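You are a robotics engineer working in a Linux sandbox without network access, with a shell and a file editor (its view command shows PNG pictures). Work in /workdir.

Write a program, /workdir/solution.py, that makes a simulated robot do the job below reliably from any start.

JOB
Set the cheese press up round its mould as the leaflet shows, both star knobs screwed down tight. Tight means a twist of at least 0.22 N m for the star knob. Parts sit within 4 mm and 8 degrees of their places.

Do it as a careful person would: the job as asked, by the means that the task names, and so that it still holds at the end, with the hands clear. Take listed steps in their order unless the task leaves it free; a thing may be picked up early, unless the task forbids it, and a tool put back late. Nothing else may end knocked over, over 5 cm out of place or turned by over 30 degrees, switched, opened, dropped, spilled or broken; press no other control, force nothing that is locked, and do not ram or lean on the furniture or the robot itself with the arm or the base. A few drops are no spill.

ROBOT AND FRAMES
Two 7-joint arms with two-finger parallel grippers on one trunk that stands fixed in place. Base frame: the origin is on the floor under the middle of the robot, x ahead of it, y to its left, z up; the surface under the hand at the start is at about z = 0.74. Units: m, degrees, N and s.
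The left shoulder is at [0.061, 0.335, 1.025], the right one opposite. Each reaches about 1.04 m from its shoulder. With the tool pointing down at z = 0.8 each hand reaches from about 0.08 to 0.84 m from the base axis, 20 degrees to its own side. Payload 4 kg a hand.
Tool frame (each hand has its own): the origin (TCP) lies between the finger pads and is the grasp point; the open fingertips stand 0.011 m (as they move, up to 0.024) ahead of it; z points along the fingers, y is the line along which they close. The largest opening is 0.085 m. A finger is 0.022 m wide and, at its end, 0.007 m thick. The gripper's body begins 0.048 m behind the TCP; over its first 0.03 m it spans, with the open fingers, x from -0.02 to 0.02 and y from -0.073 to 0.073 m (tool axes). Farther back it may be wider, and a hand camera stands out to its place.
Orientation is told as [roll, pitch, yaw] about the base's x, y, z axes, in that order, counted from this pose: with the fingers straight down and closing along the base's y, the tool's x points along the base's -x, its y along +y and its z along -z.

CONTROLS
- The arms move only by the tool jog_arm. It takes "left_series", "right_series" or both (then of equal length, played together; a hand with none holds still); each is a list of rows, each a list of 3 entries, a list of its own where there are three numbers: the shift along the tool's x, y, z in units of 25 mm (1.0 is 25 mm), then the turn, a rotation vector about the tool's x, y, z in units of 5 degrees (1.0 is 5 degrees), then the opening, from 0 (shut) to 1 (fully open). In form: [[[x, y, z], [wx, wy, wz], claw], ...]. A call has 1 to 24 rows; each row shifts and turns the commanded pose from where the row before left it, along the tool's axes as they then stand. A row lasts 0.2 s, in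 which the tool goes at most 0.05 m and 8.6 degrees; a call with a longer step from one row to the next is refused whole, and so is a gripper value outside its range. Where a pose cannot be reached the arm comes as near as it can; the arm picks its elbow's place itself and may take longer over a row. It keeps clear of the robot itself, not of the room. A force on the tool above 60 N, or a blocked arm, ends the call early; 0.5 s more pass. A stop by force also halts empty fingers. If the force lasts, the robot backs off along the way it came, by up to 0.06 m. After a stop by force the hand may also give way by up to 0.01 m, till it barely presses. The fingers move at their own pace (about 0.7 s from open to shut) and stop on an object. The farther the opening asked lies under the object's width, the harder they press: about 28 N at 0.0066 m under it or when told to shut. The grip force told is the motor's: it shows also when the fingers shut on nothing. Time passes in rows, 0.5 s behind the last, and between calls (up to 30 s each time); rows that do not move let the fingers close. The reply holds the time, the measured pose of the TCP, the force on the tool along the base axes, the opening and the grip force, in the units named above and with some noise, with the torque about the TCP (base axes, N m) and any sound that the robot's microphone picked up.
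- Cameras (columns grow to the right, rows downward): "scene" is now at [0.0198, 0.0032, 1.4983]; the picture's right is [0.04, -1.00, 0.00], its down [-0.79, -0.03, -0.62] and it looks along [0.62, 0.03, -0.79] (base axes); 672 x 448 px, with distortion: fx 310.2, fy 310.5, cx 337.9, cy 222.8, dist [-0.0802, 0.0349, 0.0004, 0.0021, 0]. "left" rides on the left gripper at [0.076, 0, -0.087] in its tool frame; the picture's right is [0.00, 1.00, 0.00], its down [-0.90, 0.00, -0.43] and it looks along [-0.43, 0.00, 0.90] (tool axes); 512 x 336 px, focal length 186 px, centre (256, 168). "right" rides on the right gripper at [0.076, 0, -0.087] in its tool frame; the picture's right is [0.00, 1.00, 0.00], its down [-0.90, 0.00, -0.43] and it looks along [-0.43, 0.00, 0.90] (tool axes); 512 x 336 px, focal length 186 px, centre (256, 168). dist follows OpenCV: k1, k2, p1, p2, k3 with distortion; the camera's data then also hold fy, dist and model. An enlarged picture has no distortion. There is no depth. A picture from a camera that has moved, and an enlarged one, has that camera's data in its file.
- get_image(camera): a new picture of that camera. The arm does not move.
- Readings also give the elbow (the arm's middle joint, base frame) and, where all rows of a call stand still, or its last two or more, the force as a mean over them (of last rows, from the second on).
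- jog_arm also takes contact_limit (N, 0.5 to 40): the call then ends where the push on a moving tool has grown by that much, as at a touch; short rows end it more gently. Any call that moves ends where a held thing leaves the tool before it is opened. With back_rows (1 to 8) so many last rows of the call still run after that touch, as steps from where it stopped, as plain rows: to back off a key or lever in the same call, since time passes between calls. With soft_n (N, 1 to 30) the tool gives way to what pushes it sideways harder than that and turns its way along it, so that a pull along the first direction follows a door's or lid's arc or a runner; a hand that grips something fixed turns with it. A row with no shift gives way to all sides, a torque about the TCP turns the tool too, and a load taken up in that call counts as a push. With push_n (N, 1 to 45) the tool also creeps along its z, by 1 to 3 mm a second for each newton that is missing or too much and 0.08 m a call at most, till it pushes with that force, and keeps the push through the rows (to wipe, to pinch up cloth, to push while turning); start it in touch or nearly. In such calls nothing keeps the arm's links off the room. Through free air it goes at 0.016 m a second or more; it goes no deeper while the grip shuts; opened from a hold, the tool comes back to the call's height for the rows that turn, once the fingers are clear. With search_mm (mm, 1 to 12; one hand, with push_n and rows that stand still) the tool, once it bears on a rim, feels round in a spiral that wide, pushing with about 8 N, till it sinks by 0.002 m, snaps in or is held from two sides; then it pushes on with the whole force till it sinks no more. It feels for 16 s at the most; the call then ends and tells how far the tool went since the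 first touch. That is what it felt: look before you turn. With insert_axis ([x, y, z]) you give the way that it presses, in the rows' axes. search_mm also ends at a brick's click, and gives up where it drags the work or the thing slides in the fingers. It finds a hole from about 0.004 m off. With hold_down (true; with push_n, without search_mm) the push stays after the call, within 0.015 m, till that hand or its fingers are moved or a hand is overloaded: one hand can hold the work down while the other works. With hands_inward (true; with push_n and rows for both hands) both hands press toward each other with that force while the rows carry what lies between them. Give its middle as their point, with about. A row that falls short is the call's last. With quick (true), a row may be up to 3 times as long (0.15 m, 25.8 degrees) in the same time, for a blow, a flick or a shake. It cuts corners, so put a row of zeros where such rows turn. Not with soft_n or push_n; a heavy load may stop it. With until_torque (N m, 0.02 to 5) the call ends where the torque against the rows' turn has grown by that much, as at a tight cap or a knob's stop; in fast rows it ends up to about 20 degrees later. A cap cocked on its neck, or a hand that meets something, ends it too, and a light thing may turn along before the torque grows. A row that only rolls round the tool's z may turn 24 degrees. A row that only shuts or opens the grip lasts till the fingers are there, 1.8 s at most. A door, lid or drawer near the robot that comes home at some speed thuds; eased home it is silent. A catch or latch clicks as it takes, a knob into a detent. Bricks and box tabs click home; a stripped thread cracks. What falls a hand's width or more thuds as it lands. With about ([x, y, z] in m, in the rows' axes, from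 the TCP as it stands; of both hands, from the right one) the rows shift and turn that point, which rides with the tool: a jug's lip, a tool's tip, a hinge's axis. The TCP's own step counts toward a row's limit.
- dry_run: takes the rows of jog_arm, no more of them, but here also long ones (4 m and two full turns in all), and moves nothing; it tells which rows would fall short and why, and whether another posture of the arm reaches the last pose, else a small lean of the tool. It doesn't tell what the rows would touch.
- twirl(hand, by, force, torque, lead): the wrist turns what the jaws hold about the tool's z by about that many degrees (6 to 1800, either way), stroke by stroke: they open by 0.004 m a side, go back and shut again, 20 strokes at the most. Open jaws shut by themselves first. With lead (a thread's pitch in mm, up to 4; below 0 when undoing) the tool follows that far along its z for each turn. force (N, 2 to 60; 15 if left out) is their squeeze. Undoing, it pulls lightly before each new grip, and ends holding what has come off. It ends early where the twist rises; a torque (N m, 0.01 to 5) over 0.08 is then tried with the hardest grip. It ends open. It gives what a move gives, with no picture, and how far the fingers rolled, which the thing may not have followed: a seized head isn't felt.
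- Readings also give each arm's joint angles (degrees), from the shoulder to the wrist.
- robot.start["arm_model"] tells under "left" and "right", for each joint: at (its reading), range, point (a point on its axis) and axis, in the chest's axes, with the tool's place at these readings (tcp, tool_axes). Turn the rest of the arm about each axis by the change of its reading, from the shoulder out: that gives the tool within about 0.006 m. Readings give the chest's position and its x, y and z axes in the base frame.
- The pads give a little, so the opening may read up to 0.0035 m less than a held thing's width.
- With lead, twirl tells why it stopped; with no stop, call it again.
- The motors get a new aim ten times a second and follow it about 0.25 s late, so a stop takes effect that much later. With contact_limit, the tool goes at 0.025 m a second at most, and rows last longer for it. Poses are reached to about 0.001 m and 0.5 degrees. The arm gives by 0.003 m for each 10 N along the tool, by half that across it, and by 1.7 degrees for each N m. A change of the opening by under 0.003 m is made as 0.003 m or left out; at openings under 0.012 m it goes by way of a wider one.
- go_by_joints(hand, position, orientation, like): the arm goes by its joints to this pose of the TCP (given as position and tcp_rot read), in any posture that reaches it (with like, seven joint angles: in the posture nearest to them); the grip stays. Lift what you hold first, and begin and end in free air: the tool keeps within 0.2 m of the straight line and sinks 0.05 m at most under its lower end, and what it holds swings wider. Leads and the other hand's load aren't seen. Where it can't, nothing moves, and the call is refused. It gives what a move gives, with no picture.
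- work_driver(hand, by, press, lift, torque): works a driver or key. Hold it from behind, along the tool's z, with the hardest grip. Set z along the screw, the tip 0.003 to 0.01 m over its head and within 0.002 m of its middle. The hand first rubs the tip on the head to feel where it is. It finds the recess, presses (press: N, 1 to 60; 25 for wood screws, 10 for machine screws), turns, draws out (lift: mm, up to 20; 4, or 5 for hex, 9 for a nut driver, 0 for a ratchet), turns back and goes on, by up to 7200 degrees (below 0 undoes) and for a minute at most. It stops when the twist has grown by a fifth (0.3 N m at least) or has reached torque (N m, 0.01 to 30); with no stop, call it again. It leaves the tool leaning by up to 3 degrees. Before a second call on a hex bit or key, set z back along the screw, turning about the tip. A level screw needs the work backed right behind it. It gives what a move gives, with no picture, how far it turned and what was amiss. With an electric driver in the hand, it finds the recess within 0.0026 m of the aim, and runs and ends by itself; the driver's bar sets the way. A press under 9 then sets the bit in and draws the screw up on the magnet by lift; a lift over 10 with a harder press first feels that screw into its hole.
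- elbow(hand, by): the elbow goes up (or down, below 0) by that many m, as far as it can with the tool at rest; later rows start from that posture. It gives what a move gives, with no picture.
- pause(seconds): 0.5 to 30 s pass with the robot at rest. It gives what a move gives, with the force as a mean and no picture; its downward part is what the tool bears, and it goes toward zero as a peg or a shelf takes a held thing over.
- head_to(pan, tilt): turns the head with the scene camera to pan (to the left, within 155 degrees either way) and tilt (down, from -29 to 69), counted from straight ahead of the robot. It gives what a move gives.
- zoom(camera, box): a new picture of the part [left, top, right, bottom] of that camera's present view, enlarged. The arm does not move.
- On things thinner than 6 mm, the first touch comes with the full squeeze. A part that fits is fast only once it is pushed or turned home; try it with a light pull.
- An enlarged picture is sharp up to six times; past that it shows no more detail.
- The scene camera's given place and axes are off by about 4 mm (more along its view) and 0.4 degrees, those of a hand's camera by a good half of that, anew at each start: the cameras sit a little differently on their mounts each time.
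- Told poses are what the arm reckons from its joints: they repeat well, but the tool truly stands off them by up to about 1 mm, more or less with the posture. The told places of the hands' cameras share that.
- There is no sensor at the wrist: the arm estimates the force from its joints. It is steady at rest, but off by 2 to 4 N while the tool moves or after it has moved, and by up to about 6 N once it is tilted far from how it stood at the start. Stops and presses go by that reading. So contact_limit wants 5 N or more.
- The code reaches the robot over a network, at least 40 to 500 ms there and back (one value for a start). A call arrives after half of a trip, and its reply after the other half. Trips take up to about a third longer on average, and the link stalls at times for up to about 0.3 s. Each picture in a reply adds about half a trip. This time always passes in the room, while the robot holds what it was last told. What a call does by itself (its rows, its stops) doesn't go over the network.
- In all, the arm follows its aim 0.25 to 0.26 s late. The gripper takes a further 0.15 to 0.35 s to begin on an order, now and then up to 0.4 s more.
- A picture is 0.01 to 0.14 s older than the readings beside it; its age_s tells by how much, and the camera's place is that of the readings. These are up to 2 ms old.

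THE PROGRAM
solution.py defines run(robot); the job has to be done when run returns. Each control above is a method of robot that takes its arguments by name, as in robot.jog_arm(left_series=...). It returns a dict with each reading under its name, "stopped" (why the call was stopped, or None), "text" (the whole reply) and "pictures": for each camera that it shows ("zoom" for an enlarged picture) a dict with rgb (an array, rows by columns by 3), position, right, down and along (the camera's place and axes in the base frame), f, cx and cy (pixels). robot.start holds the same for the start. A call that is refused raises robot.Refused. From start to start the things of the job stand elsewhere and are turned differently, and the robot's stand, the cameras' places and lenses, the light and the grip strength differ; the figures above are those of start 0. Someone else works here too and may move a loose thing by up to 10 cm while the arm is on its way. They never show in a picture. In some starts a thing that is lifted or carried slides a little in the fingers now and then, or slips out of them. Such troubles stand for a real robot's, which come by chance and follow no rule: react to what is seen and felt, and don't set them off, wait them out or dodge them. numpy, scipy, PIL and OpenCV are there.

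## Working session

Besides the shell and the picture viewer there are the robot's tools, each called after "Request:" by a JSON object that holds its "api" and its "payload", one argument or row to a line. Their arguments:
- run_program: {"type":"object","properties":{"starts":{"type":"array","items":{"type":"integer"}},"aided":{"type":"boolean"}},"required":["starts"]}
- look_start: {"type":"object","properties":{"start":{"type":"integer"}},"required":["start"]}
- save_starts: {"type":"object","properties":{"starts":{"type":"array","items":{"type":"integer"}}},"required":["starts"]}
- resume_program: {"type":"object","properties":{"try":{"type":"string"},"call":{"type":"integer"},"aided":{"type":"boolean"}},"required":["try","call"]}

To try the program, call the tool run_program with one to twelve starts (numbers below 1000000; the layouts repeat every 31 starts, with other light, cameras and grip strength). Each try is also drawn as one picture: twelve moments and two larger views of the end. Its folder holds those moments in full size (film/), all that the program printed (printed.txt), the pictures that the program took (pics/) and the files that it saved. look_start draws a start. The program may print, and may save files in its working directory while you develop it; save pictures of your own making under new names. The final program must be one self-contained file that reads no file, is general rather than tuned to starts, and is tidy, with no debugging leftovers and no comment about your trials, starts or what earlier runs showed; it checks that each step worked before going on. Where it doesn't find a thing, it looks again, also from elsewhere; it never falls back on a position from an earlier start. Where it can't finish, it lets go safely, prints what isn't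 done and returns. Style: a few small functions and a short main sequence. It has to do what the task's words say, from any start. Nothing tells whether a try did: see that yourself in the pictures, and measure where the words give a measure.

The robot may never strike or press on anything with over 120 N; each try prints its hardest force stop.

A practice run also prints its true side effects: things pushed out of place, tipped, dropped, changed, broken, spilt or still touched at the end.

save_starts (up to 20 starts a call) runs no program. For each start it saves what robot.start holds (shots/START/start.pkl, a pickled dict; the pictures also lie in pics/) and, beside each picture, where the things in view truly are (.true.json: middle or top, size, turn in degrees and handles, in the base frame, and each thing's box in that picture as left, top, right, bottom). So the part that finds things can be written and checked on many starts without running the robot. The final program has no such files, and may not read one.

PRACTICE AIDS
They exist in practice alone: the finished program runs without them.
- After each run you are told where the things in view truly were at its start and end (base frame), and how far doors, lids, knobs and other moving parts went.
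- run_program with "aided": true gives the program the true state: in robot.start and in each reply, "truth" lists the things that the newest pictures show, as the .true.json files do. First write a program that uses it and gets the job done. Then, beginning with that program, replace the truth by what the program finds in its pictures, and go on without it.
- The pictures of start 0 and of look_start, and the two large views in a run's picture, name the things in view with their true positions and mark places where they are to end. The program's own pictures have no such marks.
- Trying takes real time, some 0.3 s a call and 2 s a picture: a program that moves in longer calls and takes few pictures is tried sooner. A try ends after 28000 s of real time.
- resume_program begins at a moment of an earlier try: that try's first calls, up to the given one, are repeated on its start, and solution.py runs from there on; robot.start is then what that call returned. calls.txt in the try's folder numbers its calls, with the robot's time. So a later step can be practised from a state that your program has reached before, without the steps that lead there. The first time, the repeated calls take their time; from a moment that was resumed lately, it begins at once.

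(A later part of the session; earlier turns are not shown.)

Request:
{"api": "run_program", "payload": {
  "starts": [335,338,331,334,340,321,315,320,310,312,324,327]
}}

```text
start 335: the program ran to its end; ended at 1867 s after 566 calls; force stops 0; side effects: none; picture: runs/042_start335/film.png
truly, at the start (base frame, m): cheese press base middle [0.635, -0.01, 0.834], turned -90.0 degrees; whey tray middle [0.67, 0.175, 0.76], turned -90.0 degrees; filled cheese mould middle [0.673, -0.184, 0.775], turned 106.0 degrees; blue follower disc middle [0.645, -0.317, 0.766], turned 174.0 degrees; pusher block middle [0.674, 0.308, 0.767], turned 11.0 degrees; pale pressure bar middle [0.532, 0.037, 0.765], turned 91.0 degrees; red gauge pin middle [0.59, -0.2, 0.782], turned -90.0 degrees; spring cup middle [0.59, 0.385, 0.753], turned -140.0 degrees; steel spring middle [0.49, 0.236, 0.765], turned 52.0 degrees; spring cup middle [0.431, -0.256, 0.745], turned 72.0 degrees; steel spring middle [0.653, -0.433, 0.751], turned -180.0 degrees; dark top bar middle [0.449, 0.04, 0.758], turned -81.0 degrees; star knob middle [0.437, 0.315, 0.755], turned -65.0 degrees; star knob middle [0.57, -0.348, 0.759], turned -145.0 degrees; grey parts board middle [0.595, -0.01, 0.752], turned -90.0 degrees
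truly, at the end (base frame, m): cheese press base middle [0.635, -0.01, 0.834], turned -90.0 degrees; whey tray middle [0.635, -0.011, 0.781], turned -63.0 degrees; filled cheese mould middle [0.635, -0.011, 0.8], turned -34.0 degrees; blue follower disc middle [0.635, -0.012, 0.821], turned 130.0 degrees; pusher block middle [0.635, -0.012, 0.83], turned 36.0 degrees; pale pressure bar middle [0.635, -0.01, 0.854], turned -90.0 degrees; red gauge pin middle [0.59, -0.2, 0.782], turned -90.0 degrees; spring cup middle [0.635, 0.072, 0.866], turned 75.0 degrees; steel spring middle [0.49, 0.236, 0.765], turned 52.0 degrees; spring cup middle [0.431, -0.256, 0.745], turned 72.0 degrees; steel spring middle [0.653, -0.433, 0.751], turned -180.0 degrees; dark top bar middle [0.448, 0.04, 0.758], turned -81.0 degrees; star knob middle [0.437, 0.315, 0.755], turned -65.0 degrees; star knob middle [0.57, -0.348, 0.759], turned -145.0 degrees
Trying again: no way was found to take the spring cup.
Trying again: no way was found to take the spring cup.
Trying again: no way was found to take the spring cup.
Trying again: no way was found to take the spring cup.
Trying again: no way was found to take the spring cup.
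Trying again: no way was found to take the spring cup.
Trying again: no way was found to take the spring cup.
Trying again: no way was found to take the spring cup.
Trying again: no way was found to take the spring cup.
Trying again: no way was found to take the spring cup.
Trying again: no way was found to take the spring cup.
Trying again: no way was found to take the spring cup.
Not done: the spring cup could not be put in its place. The knobs are not tight. Parts not in place: spring cup, spring, spring, pin, dark bar, knob, knob.

start 338: the program ran to its end; ended at 2251 s after 842 calls; force stops 0; side effects: none; picture: runs/042_start338/film.png
truly, at the start (base frame, m): cheese press base middle [0.69, -0.04, 0.834], turned -89.0 degrees; whey tray middle [0.65, 0.333, 0.76], turned -115.0 degrees; filled cheese mould middle [0.761, -0.231, 0.775], turned 86.0 degrees; blue follower disc middle [0.631, -0.405, 0.766], turned -70.0 degrees; pusher block middle [0.789, 0.298, 0.767], turned -24.0 degrees; pale pressure bar middle [0.588, -0.041, 0.765], turned -89.0 degrees; red gauge pin middle [0.647, -0.23, 0.782], turned -89.0 degrees; spring cup middle [0.494, 0.167, 0.753], turned -81.0 degrees; steel spring middle [0.683, 0.154, 0.765], turned -127.0 degrees; spring cup middle [0.586, -0.219, 0.755], turned 146.0 degrees; steel spring middle [0.681, -0.337, 0.765], turned 175.0 degrees; dark top bar middle [0.535, -0.041, 0.764], turned -89.0 degrees; star knob middle [0.488, 0.242, 0.754], turned 61.0 degrees; star knob middle [0.733, -0.413, 0.759], turned 26.0 degrees; grey parts board middle [0.65, -0.04, 0.752], turned -89.0 degrees
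truly, at the end (base frame, m): cheese press base middle [0.687, -0.042, 0.834], turned -97.0 degrees; whey tray middle [0.686, -0.043, 0.781], turned -27.0 degrees; filled cheese mould middle [0.686, -0.043, 0.799], turned 67.0 degrees; blue follower disc middle [0.686, -0.044, 0.82], turned 92.0 degrees; pusher block middle [0.686, -0.044, 0.829], turned -42.0 degrees; pale pressure bar middle [0.686, -0.042, 0.853], turned -97.0 degrees; red gauge pin middle [0.686, -0.042, 0.881], turned -13.0 degrees; spring cup middle [0.697, 0.039, 0.865], turned 45.0 degrees; steel spring middle [0.697, 0.04, 0.879], turned -173.0 degrees; spring cup middle [0.677, -0.124, 0.865], turned 27.0 degrees; steel spring middle [0.677, -0.123, 0.879], turned 63.0 degrees; dark top bar middle [0.687, -0.041, 0.9], turned -97.0 degrees; star knob middle [0.697, 0.039, 0.915], turned 17.0 degrees; star knob middle [0.676, -0.124, 0.915], turned 21.0 degrees
Trying again: the spring cup is no longer there.
The press is set up and both knobs are tight.

start 331: the program ran to its end; ended at 2450 s after 939 calls; force stops 0; side effects: none; picture: runs/042_start331/film.png
truly, at the start (base frame, m): cheese press base middle [0.735, -0.01, 0.834], turned -90.0 degrees; whey tray middle [0.77, 0.175, 0.76], turned -90.0 degrees; filled cheese mould middle [0.78, -0.195, 0.775], turned -90.0 degrees; blue follower disc middle [0.567, -0.278, 0.766], turned -95.0 degrees; pusher block middle [0.787, 0.337, 0.767], turned 96.0 degrees; pale pressure bar middle [0.633, -0.01, 0.765], turned -90.0 degrees; red gauge pin middle [0.69, -0.2, 0.782], turned -90.0 degrees; spring cup middle [0.673, 0.157, 0.755], turned 127.0 degrees; steel spring middle [0.595, 0.354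, 0.765], turned -133.0 degrees; spring cup middle [0.692, -0.164, 0.755], turned 53.0 degrees; steel spring middle [0.625, -0.277, 0.765], turned -168.0 degrees; dark top bar middle [0.582, -0.035, 0.764], turned 96.0 degrees; star knob middle [0.609, 0.165, 0.759], turned -144.0 degrees; star knob middle [0.787, -0.366, 0.759], turned -177.0 degrees; grey parts board middle [0.695, -0.01, 0.752], turned -90.0 degrees
truly, at the end (base frame, m): cheese press base middle [0.719, -0.007, 0.834], turned -94.0 degrees; whey tray middle [0.72, -0.008, 0.781], turned -49.0 degrees; filled cheese mould middle [0.72, -0.008, 0.799], turned -54.0 degrees; blue follower disc middle [0.719, -0.008, 0.82], turned -25.0 degrees; pusher block middle [0.719, -0.008, 0.829], turned 131.0 degrees; pale pressure bar middle [0.719, -0.007, 0.853], turned -93.0 degrees; red gauge pin middle [0.719, -0.007, 0.881], turned 176.0 degrees; spring cup middle [0.724, 0.075, 0.865], turned 157.0 degrees; steel spring middle [0.724, 0.075, 0.879], turned -77.0 degrees; spring cup middle [0.715, -0.089, 0.865], turned -33.0 degrees; steel spring middle [0.714, -0.088, 0.879], turned -62.0 degrees; dark top bar middle [0.719, -0.007, 0.9], turned 87.0 degrees; star knob middle [0.725, 0.075, 0.915], turned 81.0 degrees; star knob middle [0.714, -0.089, 0.915], turned 148.0 degrees
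The press is set up and both knobs are tight.

start 334: the program ran to its end; ended at 2092 s after 788 calls; force stops 0; side effects: none; picture: runs/042_start334/film.png
truly, at the start (base frame, m): cheese press base middle [0.685, -0.014, 0.834], turned -88.0 degrees; whey tray middle [0.714, 0.172, 0.76], turned -88.0 degrees; filled cheese mould middle [0.736, -0.197, 0.775], turned -88.0 degrees; blue follower disc middle [0.784, -0.374, 0.766], turned 149.0 degrees; pusher block middle [0.777, 0.305, 0.767], turned 29.0 degrees; pale pressure bar middle [0.583, -0.017, 0.765], turned -88.0 degrees; red gauge pin middle [0.647, -0.205, 0.782], turned -88.0 degrees; spring cup middle [0.563, 0.208, 0.755], turned -179.0 degrees; steel spring middle [0.497, 0.357, 0.765], turned -169.0 degrees; spring cup middle [0.614, -0.218, 0.755], turned -87.0 degrees; steel spring middle [0.772, -0.289, 0.765], turned 62.0 degrees; dark top bar middle [0.511, -0.076, 0.761], turned -91.0 degrees; star knob middle [0.475, 0.222, 0.751], turned 135.0 degrees; star knob middle [0.545, -0.403, 0.759], turned 149.0 degrees; grey parts board middle [0.645, -0.015, 0.752], turned -88.0 degrees
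truly, at the end (base frame, m): cheese press base middle [0.682, -0.014, 0.834], turned -90.0 degrees; whey tray middle [0.681, -0.015, 0.781], turned -55.0 degrees; filled cheese mould middle [0.681, -0.015, 0.799], turned 6.0 degrees; blue follower disc middle [0.681, -0.015, 0.82], turned 163.0 degrees; pusher block middle [0.681, -0.015, 0.829], turned 58.0 degrees; pale pressure bar middle [0.682, -0.014, 0.853], turned -90.0 degrees; red gauge pin middle [0.682, -0.013, 0.881], turned 5.0 degrees; spring cup middle [0.681, 0.068, 0.865], turned 40.0 degrees; steel spring middle [0.681, 0.069, 0.879], turned -148.0 degrees; spring cup middle [0.682, -0.096, 0.865], turned -81.0 degrees; steel spring middle [0.682, -0.095, 0.879], turned 149.0 degrees; dark top bar middle [0.681, -0.014, 0.9], turned 90.0 degrees; star knob middle [0.682, 0.068, 0.915], turned 70.0 degrees; star knob middle [0.682, -0.096, 0.915], turned -179.0 degrees
Trying again: the tray is no longer there.
The press is set up and both knobs are tight.

start 340: the program ran to its end; ended at 2575 s after 895 calls; force stops 0; side effects: none; picture: runs/042_start340/film.png
truly, at the start (base frame, m): cheese press base middle [0.64, -0.013, 0.834], turned -90.0 degrees; whey tray middle [0.669, 0.195, 0.76], turned 3.0 degrees; filled cheese mould middle [0.7, -0.176, 0.775], turned 16.0 degrees; blue follower disc middle [0.729, -0.331, 0.766], turned 5.0 degrees; pusher block middle [0.719, 0.296, 0.767], turned 33.0 degrees; pale pressure bar middle [0.538, -0.014, 0.765], turned -90.0 degrees; red gauge pin middle [0.597, -0.203, 0.782], turned -90.0 degrees; spring cup middle [0.451, 0.279, 0.755], turned 41.0 degrees; steel spring middle [0.492, 0.212, 0.765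], turned 55.0 degrees; spring cup middle [0.537, -0.167, 0.755], turned -50.0 degrees; steel spring middle [0.623, -0.363, 0.765], turned -33.0 degrees; dark top bar middle [0.485, -0.014, 0.764], turned -90.0 degrees; star knob middle [0.644, 0.345, 0.759], turned -14.0 degrees; star knob middle [0.533, -0.31, 0.759], turned 10.0 degrees; grey parts board middle [0.6, -0.013, 0.752], turned -90.0 degrees; cheese press leaflet middle [0.87, -0.01, 0.873], turned -90.0 degrees
truly, at the end (base frame, m): cheese press base middle [0.626, -0.015, 0.834], turned -98.0 degrees; whey tray middle [0.626, -0.016, 0.781], turned -1.0 degrees; filled cheese mould middle [0.626, -0.016, 0.799], turned -131.0 degrees; blue follower disc middle [0.626, -0.016, 0.82], turned -124.0 degrees; pusher block middle [0.627, -0.016, 0.829], turned -82.0 degrees; pale pressure bar middle [0.626, -0.015, 0.853], turned -98.0 degrees; red gauge pin middle [0.627, -0.015, 0.881], turned 63.0 degrees; spring cup middle [0.637, 0.066, 0.865], turned -79.0 degrees; steel spring middle [0.636, 0.066, 0.879], turned 98.0 degrees; spring cup middle [0.616, -0.096, 0.865], turned -96.0 degrees; steel spring middle [0.616, -0.096, 0.879], turned -107.0 degrees; dark top bar middle [0.626, -0.015, 0.9], turned -97.0 degrees; star knob middle [0.637, 0.066, 0.915], turned 45.0 degrees; star knob middle [0.615, -0.097, 0.915], turned -96.0 degrees
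Trying again: the tray slipped out.
Trying again: the follower slipped out.
Trying again: the spring cup is not where it was expected.
Trying again: the knob slipped out.
Trying again: the fingers met something beside the knob.
The press is set up and both knobs are tight.

start 321: the program ran to its end; ended at 2363 s after 866 calls; force stops 0; side effects: none; picture: runs/042_start321/film.png
truly, at the start (base frame, m): cheese press base middle [0.735, 0.09, 0.834], turned -90.0 degrees; whey tray middle [0.77, 0.275, 0.76], turned -90.0 degrees; filled cheese mould middle [0.804, -0.11, 0.775], turned -67.0 degrees; blue follower disc middle [0.601, -0.219, 0.766], turned 23.0 degrees; pusher block middle [0.879, 0.389, 0.757], turned 39.0 degrees; pale pressure bar middle [0.633, 0.09, 0.765], turned -90.0 degrees; red gauge pin middle [0.69, -0.1, 0.782], turned -90.0 degrees; spring cup middle [0.537, 0.285, 0.751], turned 142.0 degrees; steel spring middle [0.663, 0.275, 0.765], turned 71.0 degrees; spring cup middle [0.537, -0.14, 0.751], turned -51.0 degrees; steel spring middle [0.583, -0.142, 0.765], turned -137.0 degrees; dark top bar middle [0.51, 0.121, 0.746], turned -86.0 degrees; star knob middle [0.691, 0.45, 0.759], turned 14.0 degrees; star knob middle [0.757, -0.298, 0.759], turned -48.0 degrees; grey parts board middle [0.695, 0.09, 0.752], turned -90.0 degrees
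truly, at the end (base frame, m): cheese press base middle [0.718, 0.09, 0.834], turned -96.0 degrees; whey tray middle [0.718, 0.089, 0.781], turned -78.0 degrees; filled cheese mould middle [0.718, 0.089, 0.799], turned -47.0 degrees; blue follower disc middle [0.718, 0.089, 0.82], turned 109.0 degrees; pusher block middle [0.719, 0.09, 0.829], turned 74.0 degrees; pale pressure bar middle [0.718, 0.09, 0.853], turned -96.0 degrees; red gauge pin middle [0.718, 0.091, 0.881], turned -88.0 degrees; spring cup middle [0.727, 0.172, 0.865], turned -80.0 degrees; steel spring middle [0.726, 0.172, 0.879], turned 84.0 degrees; spring cup middle [0.71, 0.009, 0.865], turned 174.0 degrees; steel spring middle [0.71, 0.009, 0.879], turned -71.0 degrees; dark top bar middle [0.718, 0.09, 0.9], turned -95.0 degrees; star knob middle [0.726, 0.171, 0.915], turned -130.0 degrees; star knob middle [0.71, 0.008, 0.915], turned -54.0 degrees
The press is set up and both knobs are tight.

start 315: the program ran to its end; ended at 2420 s after 886 calls; force stops 0; side effects: none; picture: runs/042_start315/film.png
truly, at the start (base frame, m): cheese press base middle [0.735, 0.07, 0.834], turned -90.0 degrees; whey tray middle [0.77, 0.255, 0.76], turned -90.0 degrees; filled cheese mould middle [0.78, -0.115, 0.775], turned -90.0 degrees; blue follower disc middle [0.712, -0.24, 0.766], turned -10.0 degrees; pusher block middle [0.771, 0.423, 0.767], turned 141.0 degrees; pale pressure bar middle [0.633, 0.07, 0.765], turned -90.0 degrees; red gauge pin middle [0.69, -0.12, 0.782], turned -90.0 degrees; spring cup middle [0.687, 0.302, 0.755], turned -64.0 degrees; steel spring middle [0.661, 0.406, 0.765], turned -17.0 degrees; spring cup middle [0.653, -0.133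, 0.755], turned 47.0 degrees; steel spring middle [0.785, -0.282, 0.765], turned -103.0 degrees; dark top bar middle [0.58, 0.07, 0.764], turned -90.0 degrees; star knob middle [0.581, 0.331, 0.759], turned -131.0 degrees; star knob middle [0.688, -0.331, 0.751], turned 128.0 degrees; grey parts board middle [0.695, 0.07, 0.752], turned -90.0 degrees
truly, at the end (base frame, m): cheese press base middle [0.735, 0.069, 0.834], turned -94.0 degrees; whey tray middle [0.735, 0.069, 0.781], turned -82.0 degrees; filled cheese mould middle [0.735, 0.068, 0.799], turned -69.0 degrees; blue follower disc middle [0.735, 0.068, 0.82], turned 97.0 degrees; pusher block middle [0.734, 0.068, 0.829], turned 153.0 degrees; pale pressure bar middle [0.734, 0.07, 0.853], turned -94.0 degrees; red gauge pin middle [0.734, 0.07, 0.881], turned -10.0 degrees; spring cup middle [0.74, 0.151, 0.865], turned 34.0 degrees; steel spring middle [0.74, 0.151, 0.879], turned -61.0 degrees; spring cup middle [0.73, -0.013, 0.865], turned 13.0 degrees; steel spring middle [0.73, -0.013, 0.879], turned -27.0 degrees; dark top bar middle [0.735, 0.069, 0.9], turned -94.0 degrees; star knob middle [0.74, 0.151, 0.915], turned 142.0 degrees; star knob middle [0.73, -0.013, 0.915], turned 144.0 degrees
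Trying again: the spring cup is no longer there.
The press is set up and both knobs are tight.

start 320: the program ran to its end; ended at 2093 s after 718 calls; force stops 0; side effects: none; picture: runs/042_start320/film.png
truly, at the start (base frame, m): cheese press base middle [0.585, -0.11, 0.834], turned -90.0 degrees; whey tray middle [0.62, 0.075, 0.76], turned -90.0 degrees; filled cheese mould middle [0.63, -0.295, 0.775], turned -90.0 degrees; blue follower disc middle [0.601, -0.399, 0.766], turned -26.0 degrees; pusher block middle [0.644, 0.269, 0.767], turned -75.0 degrees; pale pressure bar middle [0.483, -0.11, 0.765], turned -90.0 degrees; red gauge pin middle [0.54, -0.3, 0.782], turned -90.0 degrees; spring cup middle [0.541, -0.259, 0.755], turned 173.0 degrees; steel spring middle [0.489, 0.12, 0.765], turned 50.0 degrees; spring cup middle [0.407, -0.26, 0.755], turned 15.0 degrees; steel spring middle [0.64, -0.478, 0.765], turned 56.0 degrees; dark top bar middle [0.43, -0.11, 0.764], turned -90.0 degrees; star knob middle [0.423, 0.129, 0.759], turned -174.0 degrees; star knob middle [0.549, -0.48, 0.759], turned 47.0 degrees; grey parts board middle [0.545, -0.11, 0.752], turned -90.0 degrees
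truly, at the end (base frame, m): cheese press base middle [0.579, -0.11, 0.834], turned -92.0 degrees; whey tray middle [0.578, -0.11, 0.781], turned -126.0 degrees; filled cheese mould middle [0.578, -0.109, 0.799], turned -37.0 degrees; blue follower disc middle [0.577, -0.109, 0.82], turned 89.0 degrees; pusher block middle [0.578, -0.109, 0.829], turned -67.0 degrees; pale pressure bar middle [0.579, -0.11, 0.853], turned -91.0 degrees; red gauge pin middle [0.579, -0.11, 0.881], turned -111.0 degrees; spring cup middle [0.581, -0.028, 0.865], turned -176.0 degrees; steel spring middle [0.581, -0.027, 0.879], turned -138.0 degrees; spring cup middle [0.577, -0.191, 0.865], turned 133.0 degrees; steel spring middle [0.577, -0.191, 0.879], turned -46.0 degrees; dark top bar middle [0.579, -0.11, 0.9], turned -91.0 degrees; star knob middle [0.581, -0.028, 0.915], turned 85.0 degrees; star knob middle [0.576, -0.192, 0.915], turned 61.0 degrees
The press is set up and both knobs are tight.

start 310: the program ran to its end; ended at 1959 s after 737 calls; force stops 0; side effects: none; picture: runs/042_start310/film.png
truly, at the start (base frame, m): cheese press base middle [0.635, -0.01, 0.834], turned -90.0 degrees; whey tray middle [0.466, 0.377, 0.76], turned -50.0 degrees; filled cheese mould middle [0.68, -0.195, 0.775], turned -90.0 degrees; blue follower disc middle [0.698, -0.375, 0.766], turned -165.0 degrees; pusher block middle [0.777, 0.307, 0.757], turned -40.0 degrees; pale pressure bar middle [0.533, -0.01, 0.765], turned -90.0 degrees; red gauge pin middle [0.59, -0.2, 0.782], turned -90.0 degrees; spring cup middle [0.481, 0.211, 0.755], turned -147.0 degrees; steel spring middle [0.598, 0.289, 0.765], turned 6.0 degrees; spring cup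 middle [0.471, -0.164, 0.755], turned 101.0 degrees; steel spring middle [0.629, -0.386, 0.765], turned -93.0 degrees; dark top bar middle [0.43, -0.087, 0.752], turned -95.0 degrees; star knob middle [0.575, 0.132, 0.759], turned 117.0 degrees; star knob middle [0.533, -0.411, 0.751], turned 110.0 degrees; grey parts board middle [0.595, -0.01, 0.752], turned -90.0 degrees; cheese press leaflet middle [0.871, -0.014, 0.873], turned -89.0 degrees
truly, at the end (base frame, m): cheese press base middle [0.633, -0.012, 0.834], turned -95.0 degrees; whey tray middle [0.633, -0.013, 0.781], turned 45.0 degrees; filled cheese mould middle [0.633, -0.013, 0.799], turned 135.0 degrees; blue follower disc middle [0.634, -0.013, 0.82], turned -59.0 degrees; pusher block middle [0.634, -0.013, 0.829], turned -60.0 degrees; pale pressure bar middle [0.633, -0.011, 0.853], turned -95.0 degrees; red gauge pin middle [0.633, -0.011, 0.881], turned 70.0 degrees; spring cup middle [0.64, 0.07, 0.865], turned 118.0 degrees; steel spring middle [0.64, 0.069, 0.879], turned -72.0 degrees; spring cup middle [0.626, -0.094, 0.865], turned -155.0 degrees; steel spring middle [0.626, -0.094, 0.879], turned -155.0 degrees; dark top bar middle [0.632, -0.011, 0.9], turned 85.0 degrees; star knob middle [0.64, 0.07, 0.915], turned -36.0 degrees; star knob middle [0.625, -0.094, 0.915], turned 149.0 degrees
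The press is set up and both knobs are tight.

start 312: the program ran to its end; ended at 2122 s after 791 calls; force stops 0; side effects: none; picture: runs/042_start312/film.png
truly, at the start (base frame, m): cheese press base middle [0.619, -0.031, 0.834], turned -92.0 degrees; whey tray middle [0.659, 0.153, 0.76], turned -92.0 degrees; filled cheese mould middle [0.679, -0.186, 0.775], turned -93.0 degrees; blue follower disc middle [0.622, -0.296, 0.766], turned -116.0 degrees; pusher block middle [0.793, 0.233, 0.757], turned 137.0 degrees; pale pressure bar middle [0.517, -0.028, 0.765], turned -92.0 degrees; red gauge pin middle [0.568, -0.219, 0.782], turned -92.0 degrees; spring cup middle [0.432, -0.161, 0.755], turned 30.0 degrees; steel spring middle [0.58, 0.171, 0.765], turned -79.0 degrees; spring cup middle [0.594, -0.183, 0.755], turned 166.0 degrees; steel spring middle [0.519, -0.336, 0.765], turned -75.0 degrees; dark top bar middle [0.42, 0.054, 0.751], turned 88.0 degrees; star knob middle [0.583, 0.32, 0.759], turned -84.0 degrees; star knob middle [0.527, -0.396, 0.759], turned 32.0 degrees; grey parts board middle [0.579, -0.03, 0.752], turned -92.0 degrees
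truly, at the end (base frame, m): cheese press base middle [0.602, -0.036, 0.834], turned -99.0 degrees; whey tray middle [0.602, -0.037, 0.781], turned -81.0 degrees; filled cheese mould middle [0.602, -0.037, 0.799], turned 115.0 degrees; blue follower disc middle [0.602, -0.036, 0.82], turned 17.0 degrees; pusher block middle [0.602, -0.037, 0.829], turned 35.0 degrees; pale pressure bar middle [0.602, -0.036, 0.853], turned -99.0 degrees; red gauge pin middle [0.602, -0.036, 0.881], turned -118.0 degrees; spring cup middle [0.615, 0.045, 0.865], turned -157.0 degrees; steel spring middle [0.615, 0.045, 0.879], turned 80.0 degrees; spring cup middle [0.59, -0.117, 0.865], turned 30.0 degrees; steel spring middle [0.59, -0.116, 0.879], turned -79.0 degrees; dark top bar middle [0.603, -0.035, 0.9], turned -99.0 degrees; star knob middle [0.615, 0.045, 0.915], turned -31.0 degrees; star knob middle [0.59, -0.117, 0.915], turned 66.0 degrees
Trying again: the tray is no longer there.
The press is set up and both knobs are tight.

start 324: the program ran to its end; ended at 1996 s after 735 calls; force stops 0; side effects: none; picture: runs/042_start324/film.png
truly, at the start (base frame, m): cheese press base middle [0.656, 0.064, 0.834], turned 88.0 degrees; whey tray middle [0.595, 0.373, 0.76], turned 67.0 degrees; filled cheese mould middle [0.682, -0.115, 0.775], turned 69.0 degrees; blue follower disc middle [0.679, -0.35, 0.766], turned -61.0 degrees; pusher block middle [0.723, 0.36, 0.767], turned 12.0 degrees; pale pressure bar middle [0.546, 0.085, 0.763], turned -99.0 degrees; red gauge pin middle [0.571, -0.194, 0.782], turned -92.0 degrees; spring cup middle [0.604, -0.114, 0.755], turned 65.0 degrees; steel spring middle [0.592, 0.275, 0.765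], turned 116.0 degrees; spring cup middle [0.598, -0.23, 0.755], turned 173.0 degrees; steel spring middle [0.513, -0.33, 0.765], turned -37.0 degrees; dark top bar middle [0.414, -0.183, 0.751], turned 88.0 degrees; star knob middle [0.435, 0.289, 0.751], turned -113.0 degrees; star knob middle [0.502, -0.256, 0.759], turned 160.0 degrees; grey parts board middle [0.584, -0.005, 0.752], turned -92.0 degrees
truly, at the end (base frame, m): cheese press base middle [0.654, 0.065, 0.834], turned 84.0 degrees; whey tray middle [0.653, 0.064, 0.781], turned 66.0 degrees; filled cheese mould middle [0.653, 0.064, 0.799], turned 171.0 degrees; blue follower disc middle [0.653, 0.064, 0.82], turned 109.0 degrees; pusher block middle [0.653, 0.064, 0.829], turned -121.0 degrees; pale pressure bar middle [0.654, 0.065, 0.853], turned 85.0 degrees; red gauge pin middle [0.654, 0.066, 0.881], turned -141.0 degrees; spring cup middle [0.661, 0.147, 0.865], turned 171.0 degrees; steel spring middle [0.661, 0.147, 0.879], turned -170.0 degrees; spring cup middle [0.645, -0.017, 0.865], turned 175.0 degrees; steel spring middle [0.645, -0.016, 0.879], turned -134.0 degrees; dark top bar middle [0.653, 0.065, 0.9], turned -96.0 degrees; star knob middle [0.662, 0.146, 0.915], turned -113.0 degrees; star knob middle [0.645, -0.017, 0.915], turned 0.0 degrees
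The press is set up and both knobs are tight.

start 327: the program ran to its end; ended at 2474 s after 872 calls; force stops 0; side effects: none; picture: runs/042_start327/film.png
truly, at the start (base frame, m): cheese press base middle [0.637, 0.0, 0.834], turned 92.0 degrees; whey tray middle [0.657, 0.255, 0.76], turned 101.0 degrees; filled cheese mould middle [0.677, -0.159, 0.775], turned -91.0 degrees; blue follower disc middle [0.631, -0.331, 0.766], turned 83.0 degrees; pusher block middle [0.77, 0.309, 0.762], turned -71.0 degrees; pale pressure bar middle [0.534, 0.03, 0.765], turned -91.0 degrees; red gauge pin middle [0.587, -0.161, 0.782], turned -91.0 degrees; spring cup middle [0.571, 0.396, 0.755], turned 108.0 degrees; steel spring middle [0.518, 0.389, 0.765], turned -92.0 degrees; spring cup middle [0.473, -0.107, 0.755], turned 19.0 degrees; steel spring middle [0.509, -0.336, 0.765], turned -50.0 degrees; dark top bar middle [0.481, 0.031, 0.764], turned -91.0 degrees; star knob middle [0.635, 0.428, 0.751], turned -88.0 degrees; star knob middle [0.566, -0.295, 0.759], turned 175.0 degrees; grey parts board middle [0.596, 0.028, 0.752], turned -91.0 degrees
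truly, at the end (base frame, m): cheese press base middle [0.635, -0.002, 0.834], turned 89.0 degrees; whey tray middle [0.635, -0.001, 0.781], turned -167.0 degrees; filled cheese mould middle [0.635, 0.0, 0.799], turned 145.0 degrees; blue follower disc middle [0.635, 0.0, 0.82], turned -53.0 degrees; pusher block middle [0.635, 0.0, 0.829], turned -45.0 degrees; pale pressure bar middle [0.635, -0.002, 0.853], turned -91.0 degrees; red gauge pin middle [0.635, -0.002, 0.881], turned -91.0 degrees; spring cup middle [0.636, 0.081, 0.865], turned -21.0 degrees; steel spring middle [0.635, 0.081, 0.879], turned 77.0 degrees; spring cup middle [0.634, -0.083, 0.865], turned 50.0 degrees; steel spring middle [0.633, -0.083, 0.879], turned -28.0 degrees; dark top bar middle [0.635, -0.002, 0.9], turned -91.0 degrees; star knob middle [0.637, 0.08, 0.915], turned -51.0 degrees; star knob middle [0.634, -0.084, 0.916], turned -107.0 degrees
Trying again: the spring slipped out.
Trying again: the knob slipped out.
The press is set up and both knobs are tight.
```

```bash
cd /workdir; ls runs/042_start335 runs/042_start335/film; ls runs/042_start335/pics | tail -30; tail -30 runs/042_start335/calls.txt | cut -c1-200; cat dev/f_plan.py
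```

```text
runs/042_start335:
calls.txt
film
film.png
pics
printed.txt
solution.py

runs/042_start335/film:
00_0s.png
01_79s.png
02_122s.png
03_165s.png
04_263s.png
05_388s.png
06_590s.png
07_863s.png
08_1193s.png
09_1400s.png
10_1641s.png
11_1867s.png
595_zoom.json
595_zoom.png
597_zoom.json
597_zoom.png
598_zoom.json
598_zoom.png
601_zoom.json
601_zoom.png
602_zoom.json
602_zoom.png
604_zoom.json
604_zoom.png
605_zoom.json
605_zoom.png
608_zoom.json
608_zoom.png
609_zoom.json
609_zoom.png
610_zoom.json
610_zoom.png
611_zoom.json
611_zoom.png
612_zoom.json
612_zoom.png
613_zoom.json
613_zoom.png
616_zoom.json
616_zoom.png
618_zoom.json
618_zoom.png
537 1748.2 s jog_arm
538 1749.8 s elbow
539 1750.1 s zoom
540 1756.2 s jog_arm
541 1757.4 s jog_arm
542 1757.7 s zoom
543 1764.0 s jog_arm
544 1764.3 s zoom
545 1764.9 s zoom
546 1771.2 s jog_arm
547 1772.4 s jog_arm
548 1772.8 s zoom
549 1773.3 s zoom
550 1785.0 s jog_arm
551 1785.3 s zoom
552 1785.8 s zoom
553 1807.2 s jog_arm
554 1808.9 s jog_arm
555 1809.2 s zoom
556 1809.8 s zoom
557 1810.2 s zoom
558 1810.7 s zoom
559 1811.2 s zoom
560 1811.7 s zoom
561 1842.5 s jog_arm
562 1842.8 s zoom
563 1846.8 s jog_arm
564 1847.1 s zoom
565 1861.4 s jog_arm
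566 1866.7 s jog_arm


# ---------------------------------------------------------------- planning

def gaps(shape, pose, parts):
    """The room between the shape at that pose and each of the parts near it."""
    found = [99]
    for part in parts:
        into = inv(part.pose) @ pose
        if shape.distance(apply(inv(pose), part.middle)) < part.radius + 20:
            found.append(min(part.shape.distance(apply(into, shape.edges[::2, :3])).min(),
                             shape.distance(apply(inv(into), part.shape.edges[::2, :3])).min()))
    return np.array(found)


def crowding(width, pose, parts):
    room = gaps(gripper(width), pose, parts)
    return np.inf if room.min() < .6 else (np.maximum(1 - room / 10, 0) ** 2).sum() * 2


def backed_off(pose, distance):
    """The tool drawn back upward in the plane of its pads."""
    return nudged(pose, distance * unit(Z - pose[:3, 1] * pose[2, 1]))


def opened(part):
    return min(part.width + 13, OPEN)


def cheapest(options, extra, bound=np.inf):
    """The (cost, choice) with the lowest cost once the costly extra(choice) is added."""
    best = bound, None
    for cost, choice in sorted(options, key=lambda option: option[0]):
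        if cost >= best[0]:
            break
        best = min(best, (cost + extra(choice), choice), key=lambda option: option[0])
    return best


def best_spin(arm, part, pose, grip, rise, others, bound):
    """The cheapest tool pose for this grip on the part at that pose, with room to rise."""
    def extra(tool):
        cost = max(crowding(width, tool, others) for width in (part.width, opened(part)))
        return cost if cost == np.inf else cost + max(crowding(opened(part), backed_off(tool, height), others)
                                                      for height in np.arange(20, rise, 20))

    tools = [pose @ turn(by * Z) @ grip @ frame(-fingertip(part.width) * Z) for by in range(0, 360, part.spin) if bound > 0]
    return cheapest([(arm.strain(tool) + arm.strain(raised(tool, rise)), tool) for tool in tools], extra, bound)


def plan_carry(arms, part, grips, seats, rise, others):
    """The arm, the part's pose and the tool poses that bring it to one of the (cost, seat)s; None if there is no way."""
    best = np.inf, None
    for (cost, grip), arm, pose in product(sorted(grips, key=lambda g: g[0]), arms, part.twins()):
        cost += max(-arm.side * pose[1, 3], 0) / 100 + .5 * (arm is not arms[0])
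        taking, take = best_spin(arm, part, pose, grip, 45, others, best[0] - cost)
        for extra, seat in seats if take is not None else ():
            putting, put = best_spin(arm, part, seat, grip, rise, others, best[0] - cost - taking - extra)
            if put is not None:
                best = cost + taking + putting + extra, (arm, pose, take, put)
    note("plan", part.name, best[0], best[1] and (best[1][0].name, angle(best[1][2][:3, 2], -Z), angle(best[1][3][:3, 2], -Z), best[1][0].twist(best[1][2]), best[1][0].twist(best[1][3])))  #DEV
    return best[1]


def resting_places(arms, part, board, others):
    """The (cost, pose)s in which the part may be set down on the board: upright, or lying so that it is easy to take."""
    spots = apply(board.pose, grid((340, 100, 0), 20) + 10 * Z)
    spots = spots[board.distance(spots + 100 * Z) > 99.9]
    room = np.min([other.distance(spots + 10 * Z) for other in others if other is not board], axis=0)
    places = []
    for arm in arms:
        spot = spots[(np.minimum(room, 90) - np.linalg.norm(spots - (560, 250 * arm.side, BOARD), axis=1) / 8).argmax()]
        if part.name != "pin":
            places.append((0, frame(spot)))
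        for way in range(0, 360, 30):
            middle = frame(spot + part.width / 2 * Z) @ turn(way * Z)
            tools = [middle @ turn(45 * Y) @ turn(180 * X) @ turn(flip * Z) @ frame(-45 * Z) for flip in (0, 180)]
            awkward = min(arm.strain(tool) + 3 * crowding(opened(part), tool, others) for tool in tools)
            places.append((8 + awkward, middle @ turn(90 * Y) @ frame(-part.height / 2 * Z)))
    return sorted((place for place in places if place[0] < np.inf), key=lambda place: place[0])


def plan_drag(arms, part, others):
    """The arm, the pose of its shut fingers on top of the part, and the shift that gives the part more room."""
    def cramped(shift):
        if min(gaps(part.shape, nudged(part.pose, share * shift + 2.5 * Z), others).min() for share in (.5, 1)) < 0:
            return np.inf
        return (np.maximum(1 - gaps(part.shape, nudged(part.pose, shift + 20 * Z), others) / 60, 0) ** 2).sum()

    shift = min((apply(turn(way * Z), 22 * X) for way in range(0, 360, 30)), key=cramped)
    top = frame((*part.middle[:2], apply(part.pose, part.shape.edges[:, :3])[:, 2].max()))
    tools = [(cost, top @ turn(by * Z) @ grip @ frame(-fingertip(0) * Z)) for cost, grip in pinches(1) for by in range(0, 360, 30)]
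    options = [(cost + arm.strain(tool) + arm.strain(nudged(tool, shift)), (arm, tool, shift))
               for arm, (cost, tool) in product(arms, tools)]
    if cramped(shift) < np.inf:
        return cheapest(options, lambda choice: sum(crowding(0, nudged(choice[1], by), others) for by in (0, shift)))[1]


def swung(tool, pivot, by):
    """The tool turned clockwise about the upright through the pivot."""
    return frame(pivot) @ turn(-by * Z) @ frame(-pivot) @ tool


def plan_strokes(arms, knob, sink, others):
    """The arm, the tool pose that starts each stroke on a knob that will sink so far, and the stroke's angle."""
    pivot, options = knob.pose[:3, 3], []
    for (cost, grip), arm in product(knob.grips, arms):
        first = knob.pose @ grip @ frame(-fingertip(knob.width) * Z)
        tools = [swung(first, pivot, by) for by in range(0, 630, 15)]
        strains = [arm.strain(tool) for tool in tools]
        cost += .5 * (arm is not arms[0])
        options += [(cost + 40 / count + max(strains[i:i + count + 1]), (arm, tools[i:i + count + 1]))
                    for i, count in product(range(24), (2, 6, 10, 14, 18))]

    def extra(choice):
        return max(crowding(opened(knob), raised(tool, -sink), others) for tool in choice[1][::2])

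    cost, choice = cheapest(options, extra)
    if choice is None:
        raise Trouble("no way was found to turn the knob")
    arm, tools = choice
    note("strokes", cost, arm.name, angle(tools[0][:3, 2], -Z), arm.twist(tools[0]), 15 * (len(tools) - 1))  #DEV
    return arm, tools[0], 15 * (len(tools) - 1)


def within_reach(arm, pose):
    wrist = apply(pose, -WRIST * Z) - arm.shoulder
    return nudged(pose, -unit(wrist) * max(np.linalg.norm(wrist) - 723, 0))


def bulk(arm):
    shape = gripper(round(max(arm.width, arm.opening)))
    return shape + arm.load.shape.placed(arm.hold) if arm.load else shape


def rise_clear(arm, others, **options):
    """Draw the hand and its load up out of whatever is round them; true if nothing stopped it."""
    height = next((h for h in range(0, 200, 10) if gaps(bulk(arm), raised(arm.aim, h), others).min() > 12), 200)
    return not height or arm.move(within_reach(arm, raised(arm.aim, height)), step=10, **options)


def travel(arm, goal, others):
    """Go to the goal over the lowest level that is clear of everything, and of any loose part that was moved."""
    shape, ends = bulk(arm), (arm.aim, goal)
    wanted = min(20, *(gaps(shape, end, others).min() - 2 for end in ends))
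    lowest = min(end[2, 3] for end in ends)
    if np.linalg.norm((goal - arm.aim)[:2, 3]) > 80:
        lowest = max(lowest, *(BOARD + 72 + end[2, 3] - apply(end, shape.edges[:, :3])[:, 2].min() for end in ends))
    best = -np.inf, None
    for level in np.arange(lowest, 1150, 25):
        corners = [arm.aim, *(raised(end, max(level - end[2, 3], 0)) for end in ends), goal]
        poses = [within_reach(arm, pose) for pose in arm.route(corners, 25)] + [goal]
        room = min(gaps(shape, pose, others).min() for pose in poses)
        best = max(best, (room, poses), key=lambda option: option[0])
        if room >= wanted:
            break
    if best[0] < wanted: note("    TIGHT travel", best[0], wanted)  #DEV
    arm.raise_elbow()
    if not arm.follow(best[1] + [goal] * 2):
        raise Trouble(f"the {arm.name} arm was stopped on its way")
    arm.raise_elbow()
    arm.settle(goal)


def viewpoints(arm, part, others, count, apart):
    """Tool poses whose camera sees the part aslant, twisted so far apart from each other."""
    middle, twists, hand = part.middle, [], bulk(arm) + fingers(0)
    outward = unit((middle - arm.shoulder) * (1, 1, 0))
    poses = [hand_pose(middle, lean * np.cross(outward, Z), twist) @ frame(-(part.radius * .7 + back) * Z)
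             for lean, twist, back in product((0, 15, 30, 45), range(0, 360, 20), (55, 85, 130))]

    def sight(pose):
        return (pose @ MOUNT)[:3, 3] - middle

    def hindrance(pose):
        ray = middle + np.linspace(.15, 1, 30)[:, None] * sight(pose)
        if gaps(hand, pose, [part, *others]).min() < 18:
            return np.inf
        return sum(5 for other in others if other.distance(ray).min() < 8)

    for _ in range(count):
        options = [(arm.strain(pose) + abs(arm.twist(pose) - arm.twist(arm.pose)) / 200 + np.linalg.norm(sight(pose)) / 40
                    + angle(pose[:3, 2], -Z) / 50, pose) for pose in poses
                   if 19 < angle(sight(pose), Z) < 55 and all(abs(arm.twist(pose) - twist) > apart for twist in twists)]
        pose = cheapest(options, hindrance)[1]
        if pose is not None:
            twists.append(arm.twist(pose))
            yield pose
```

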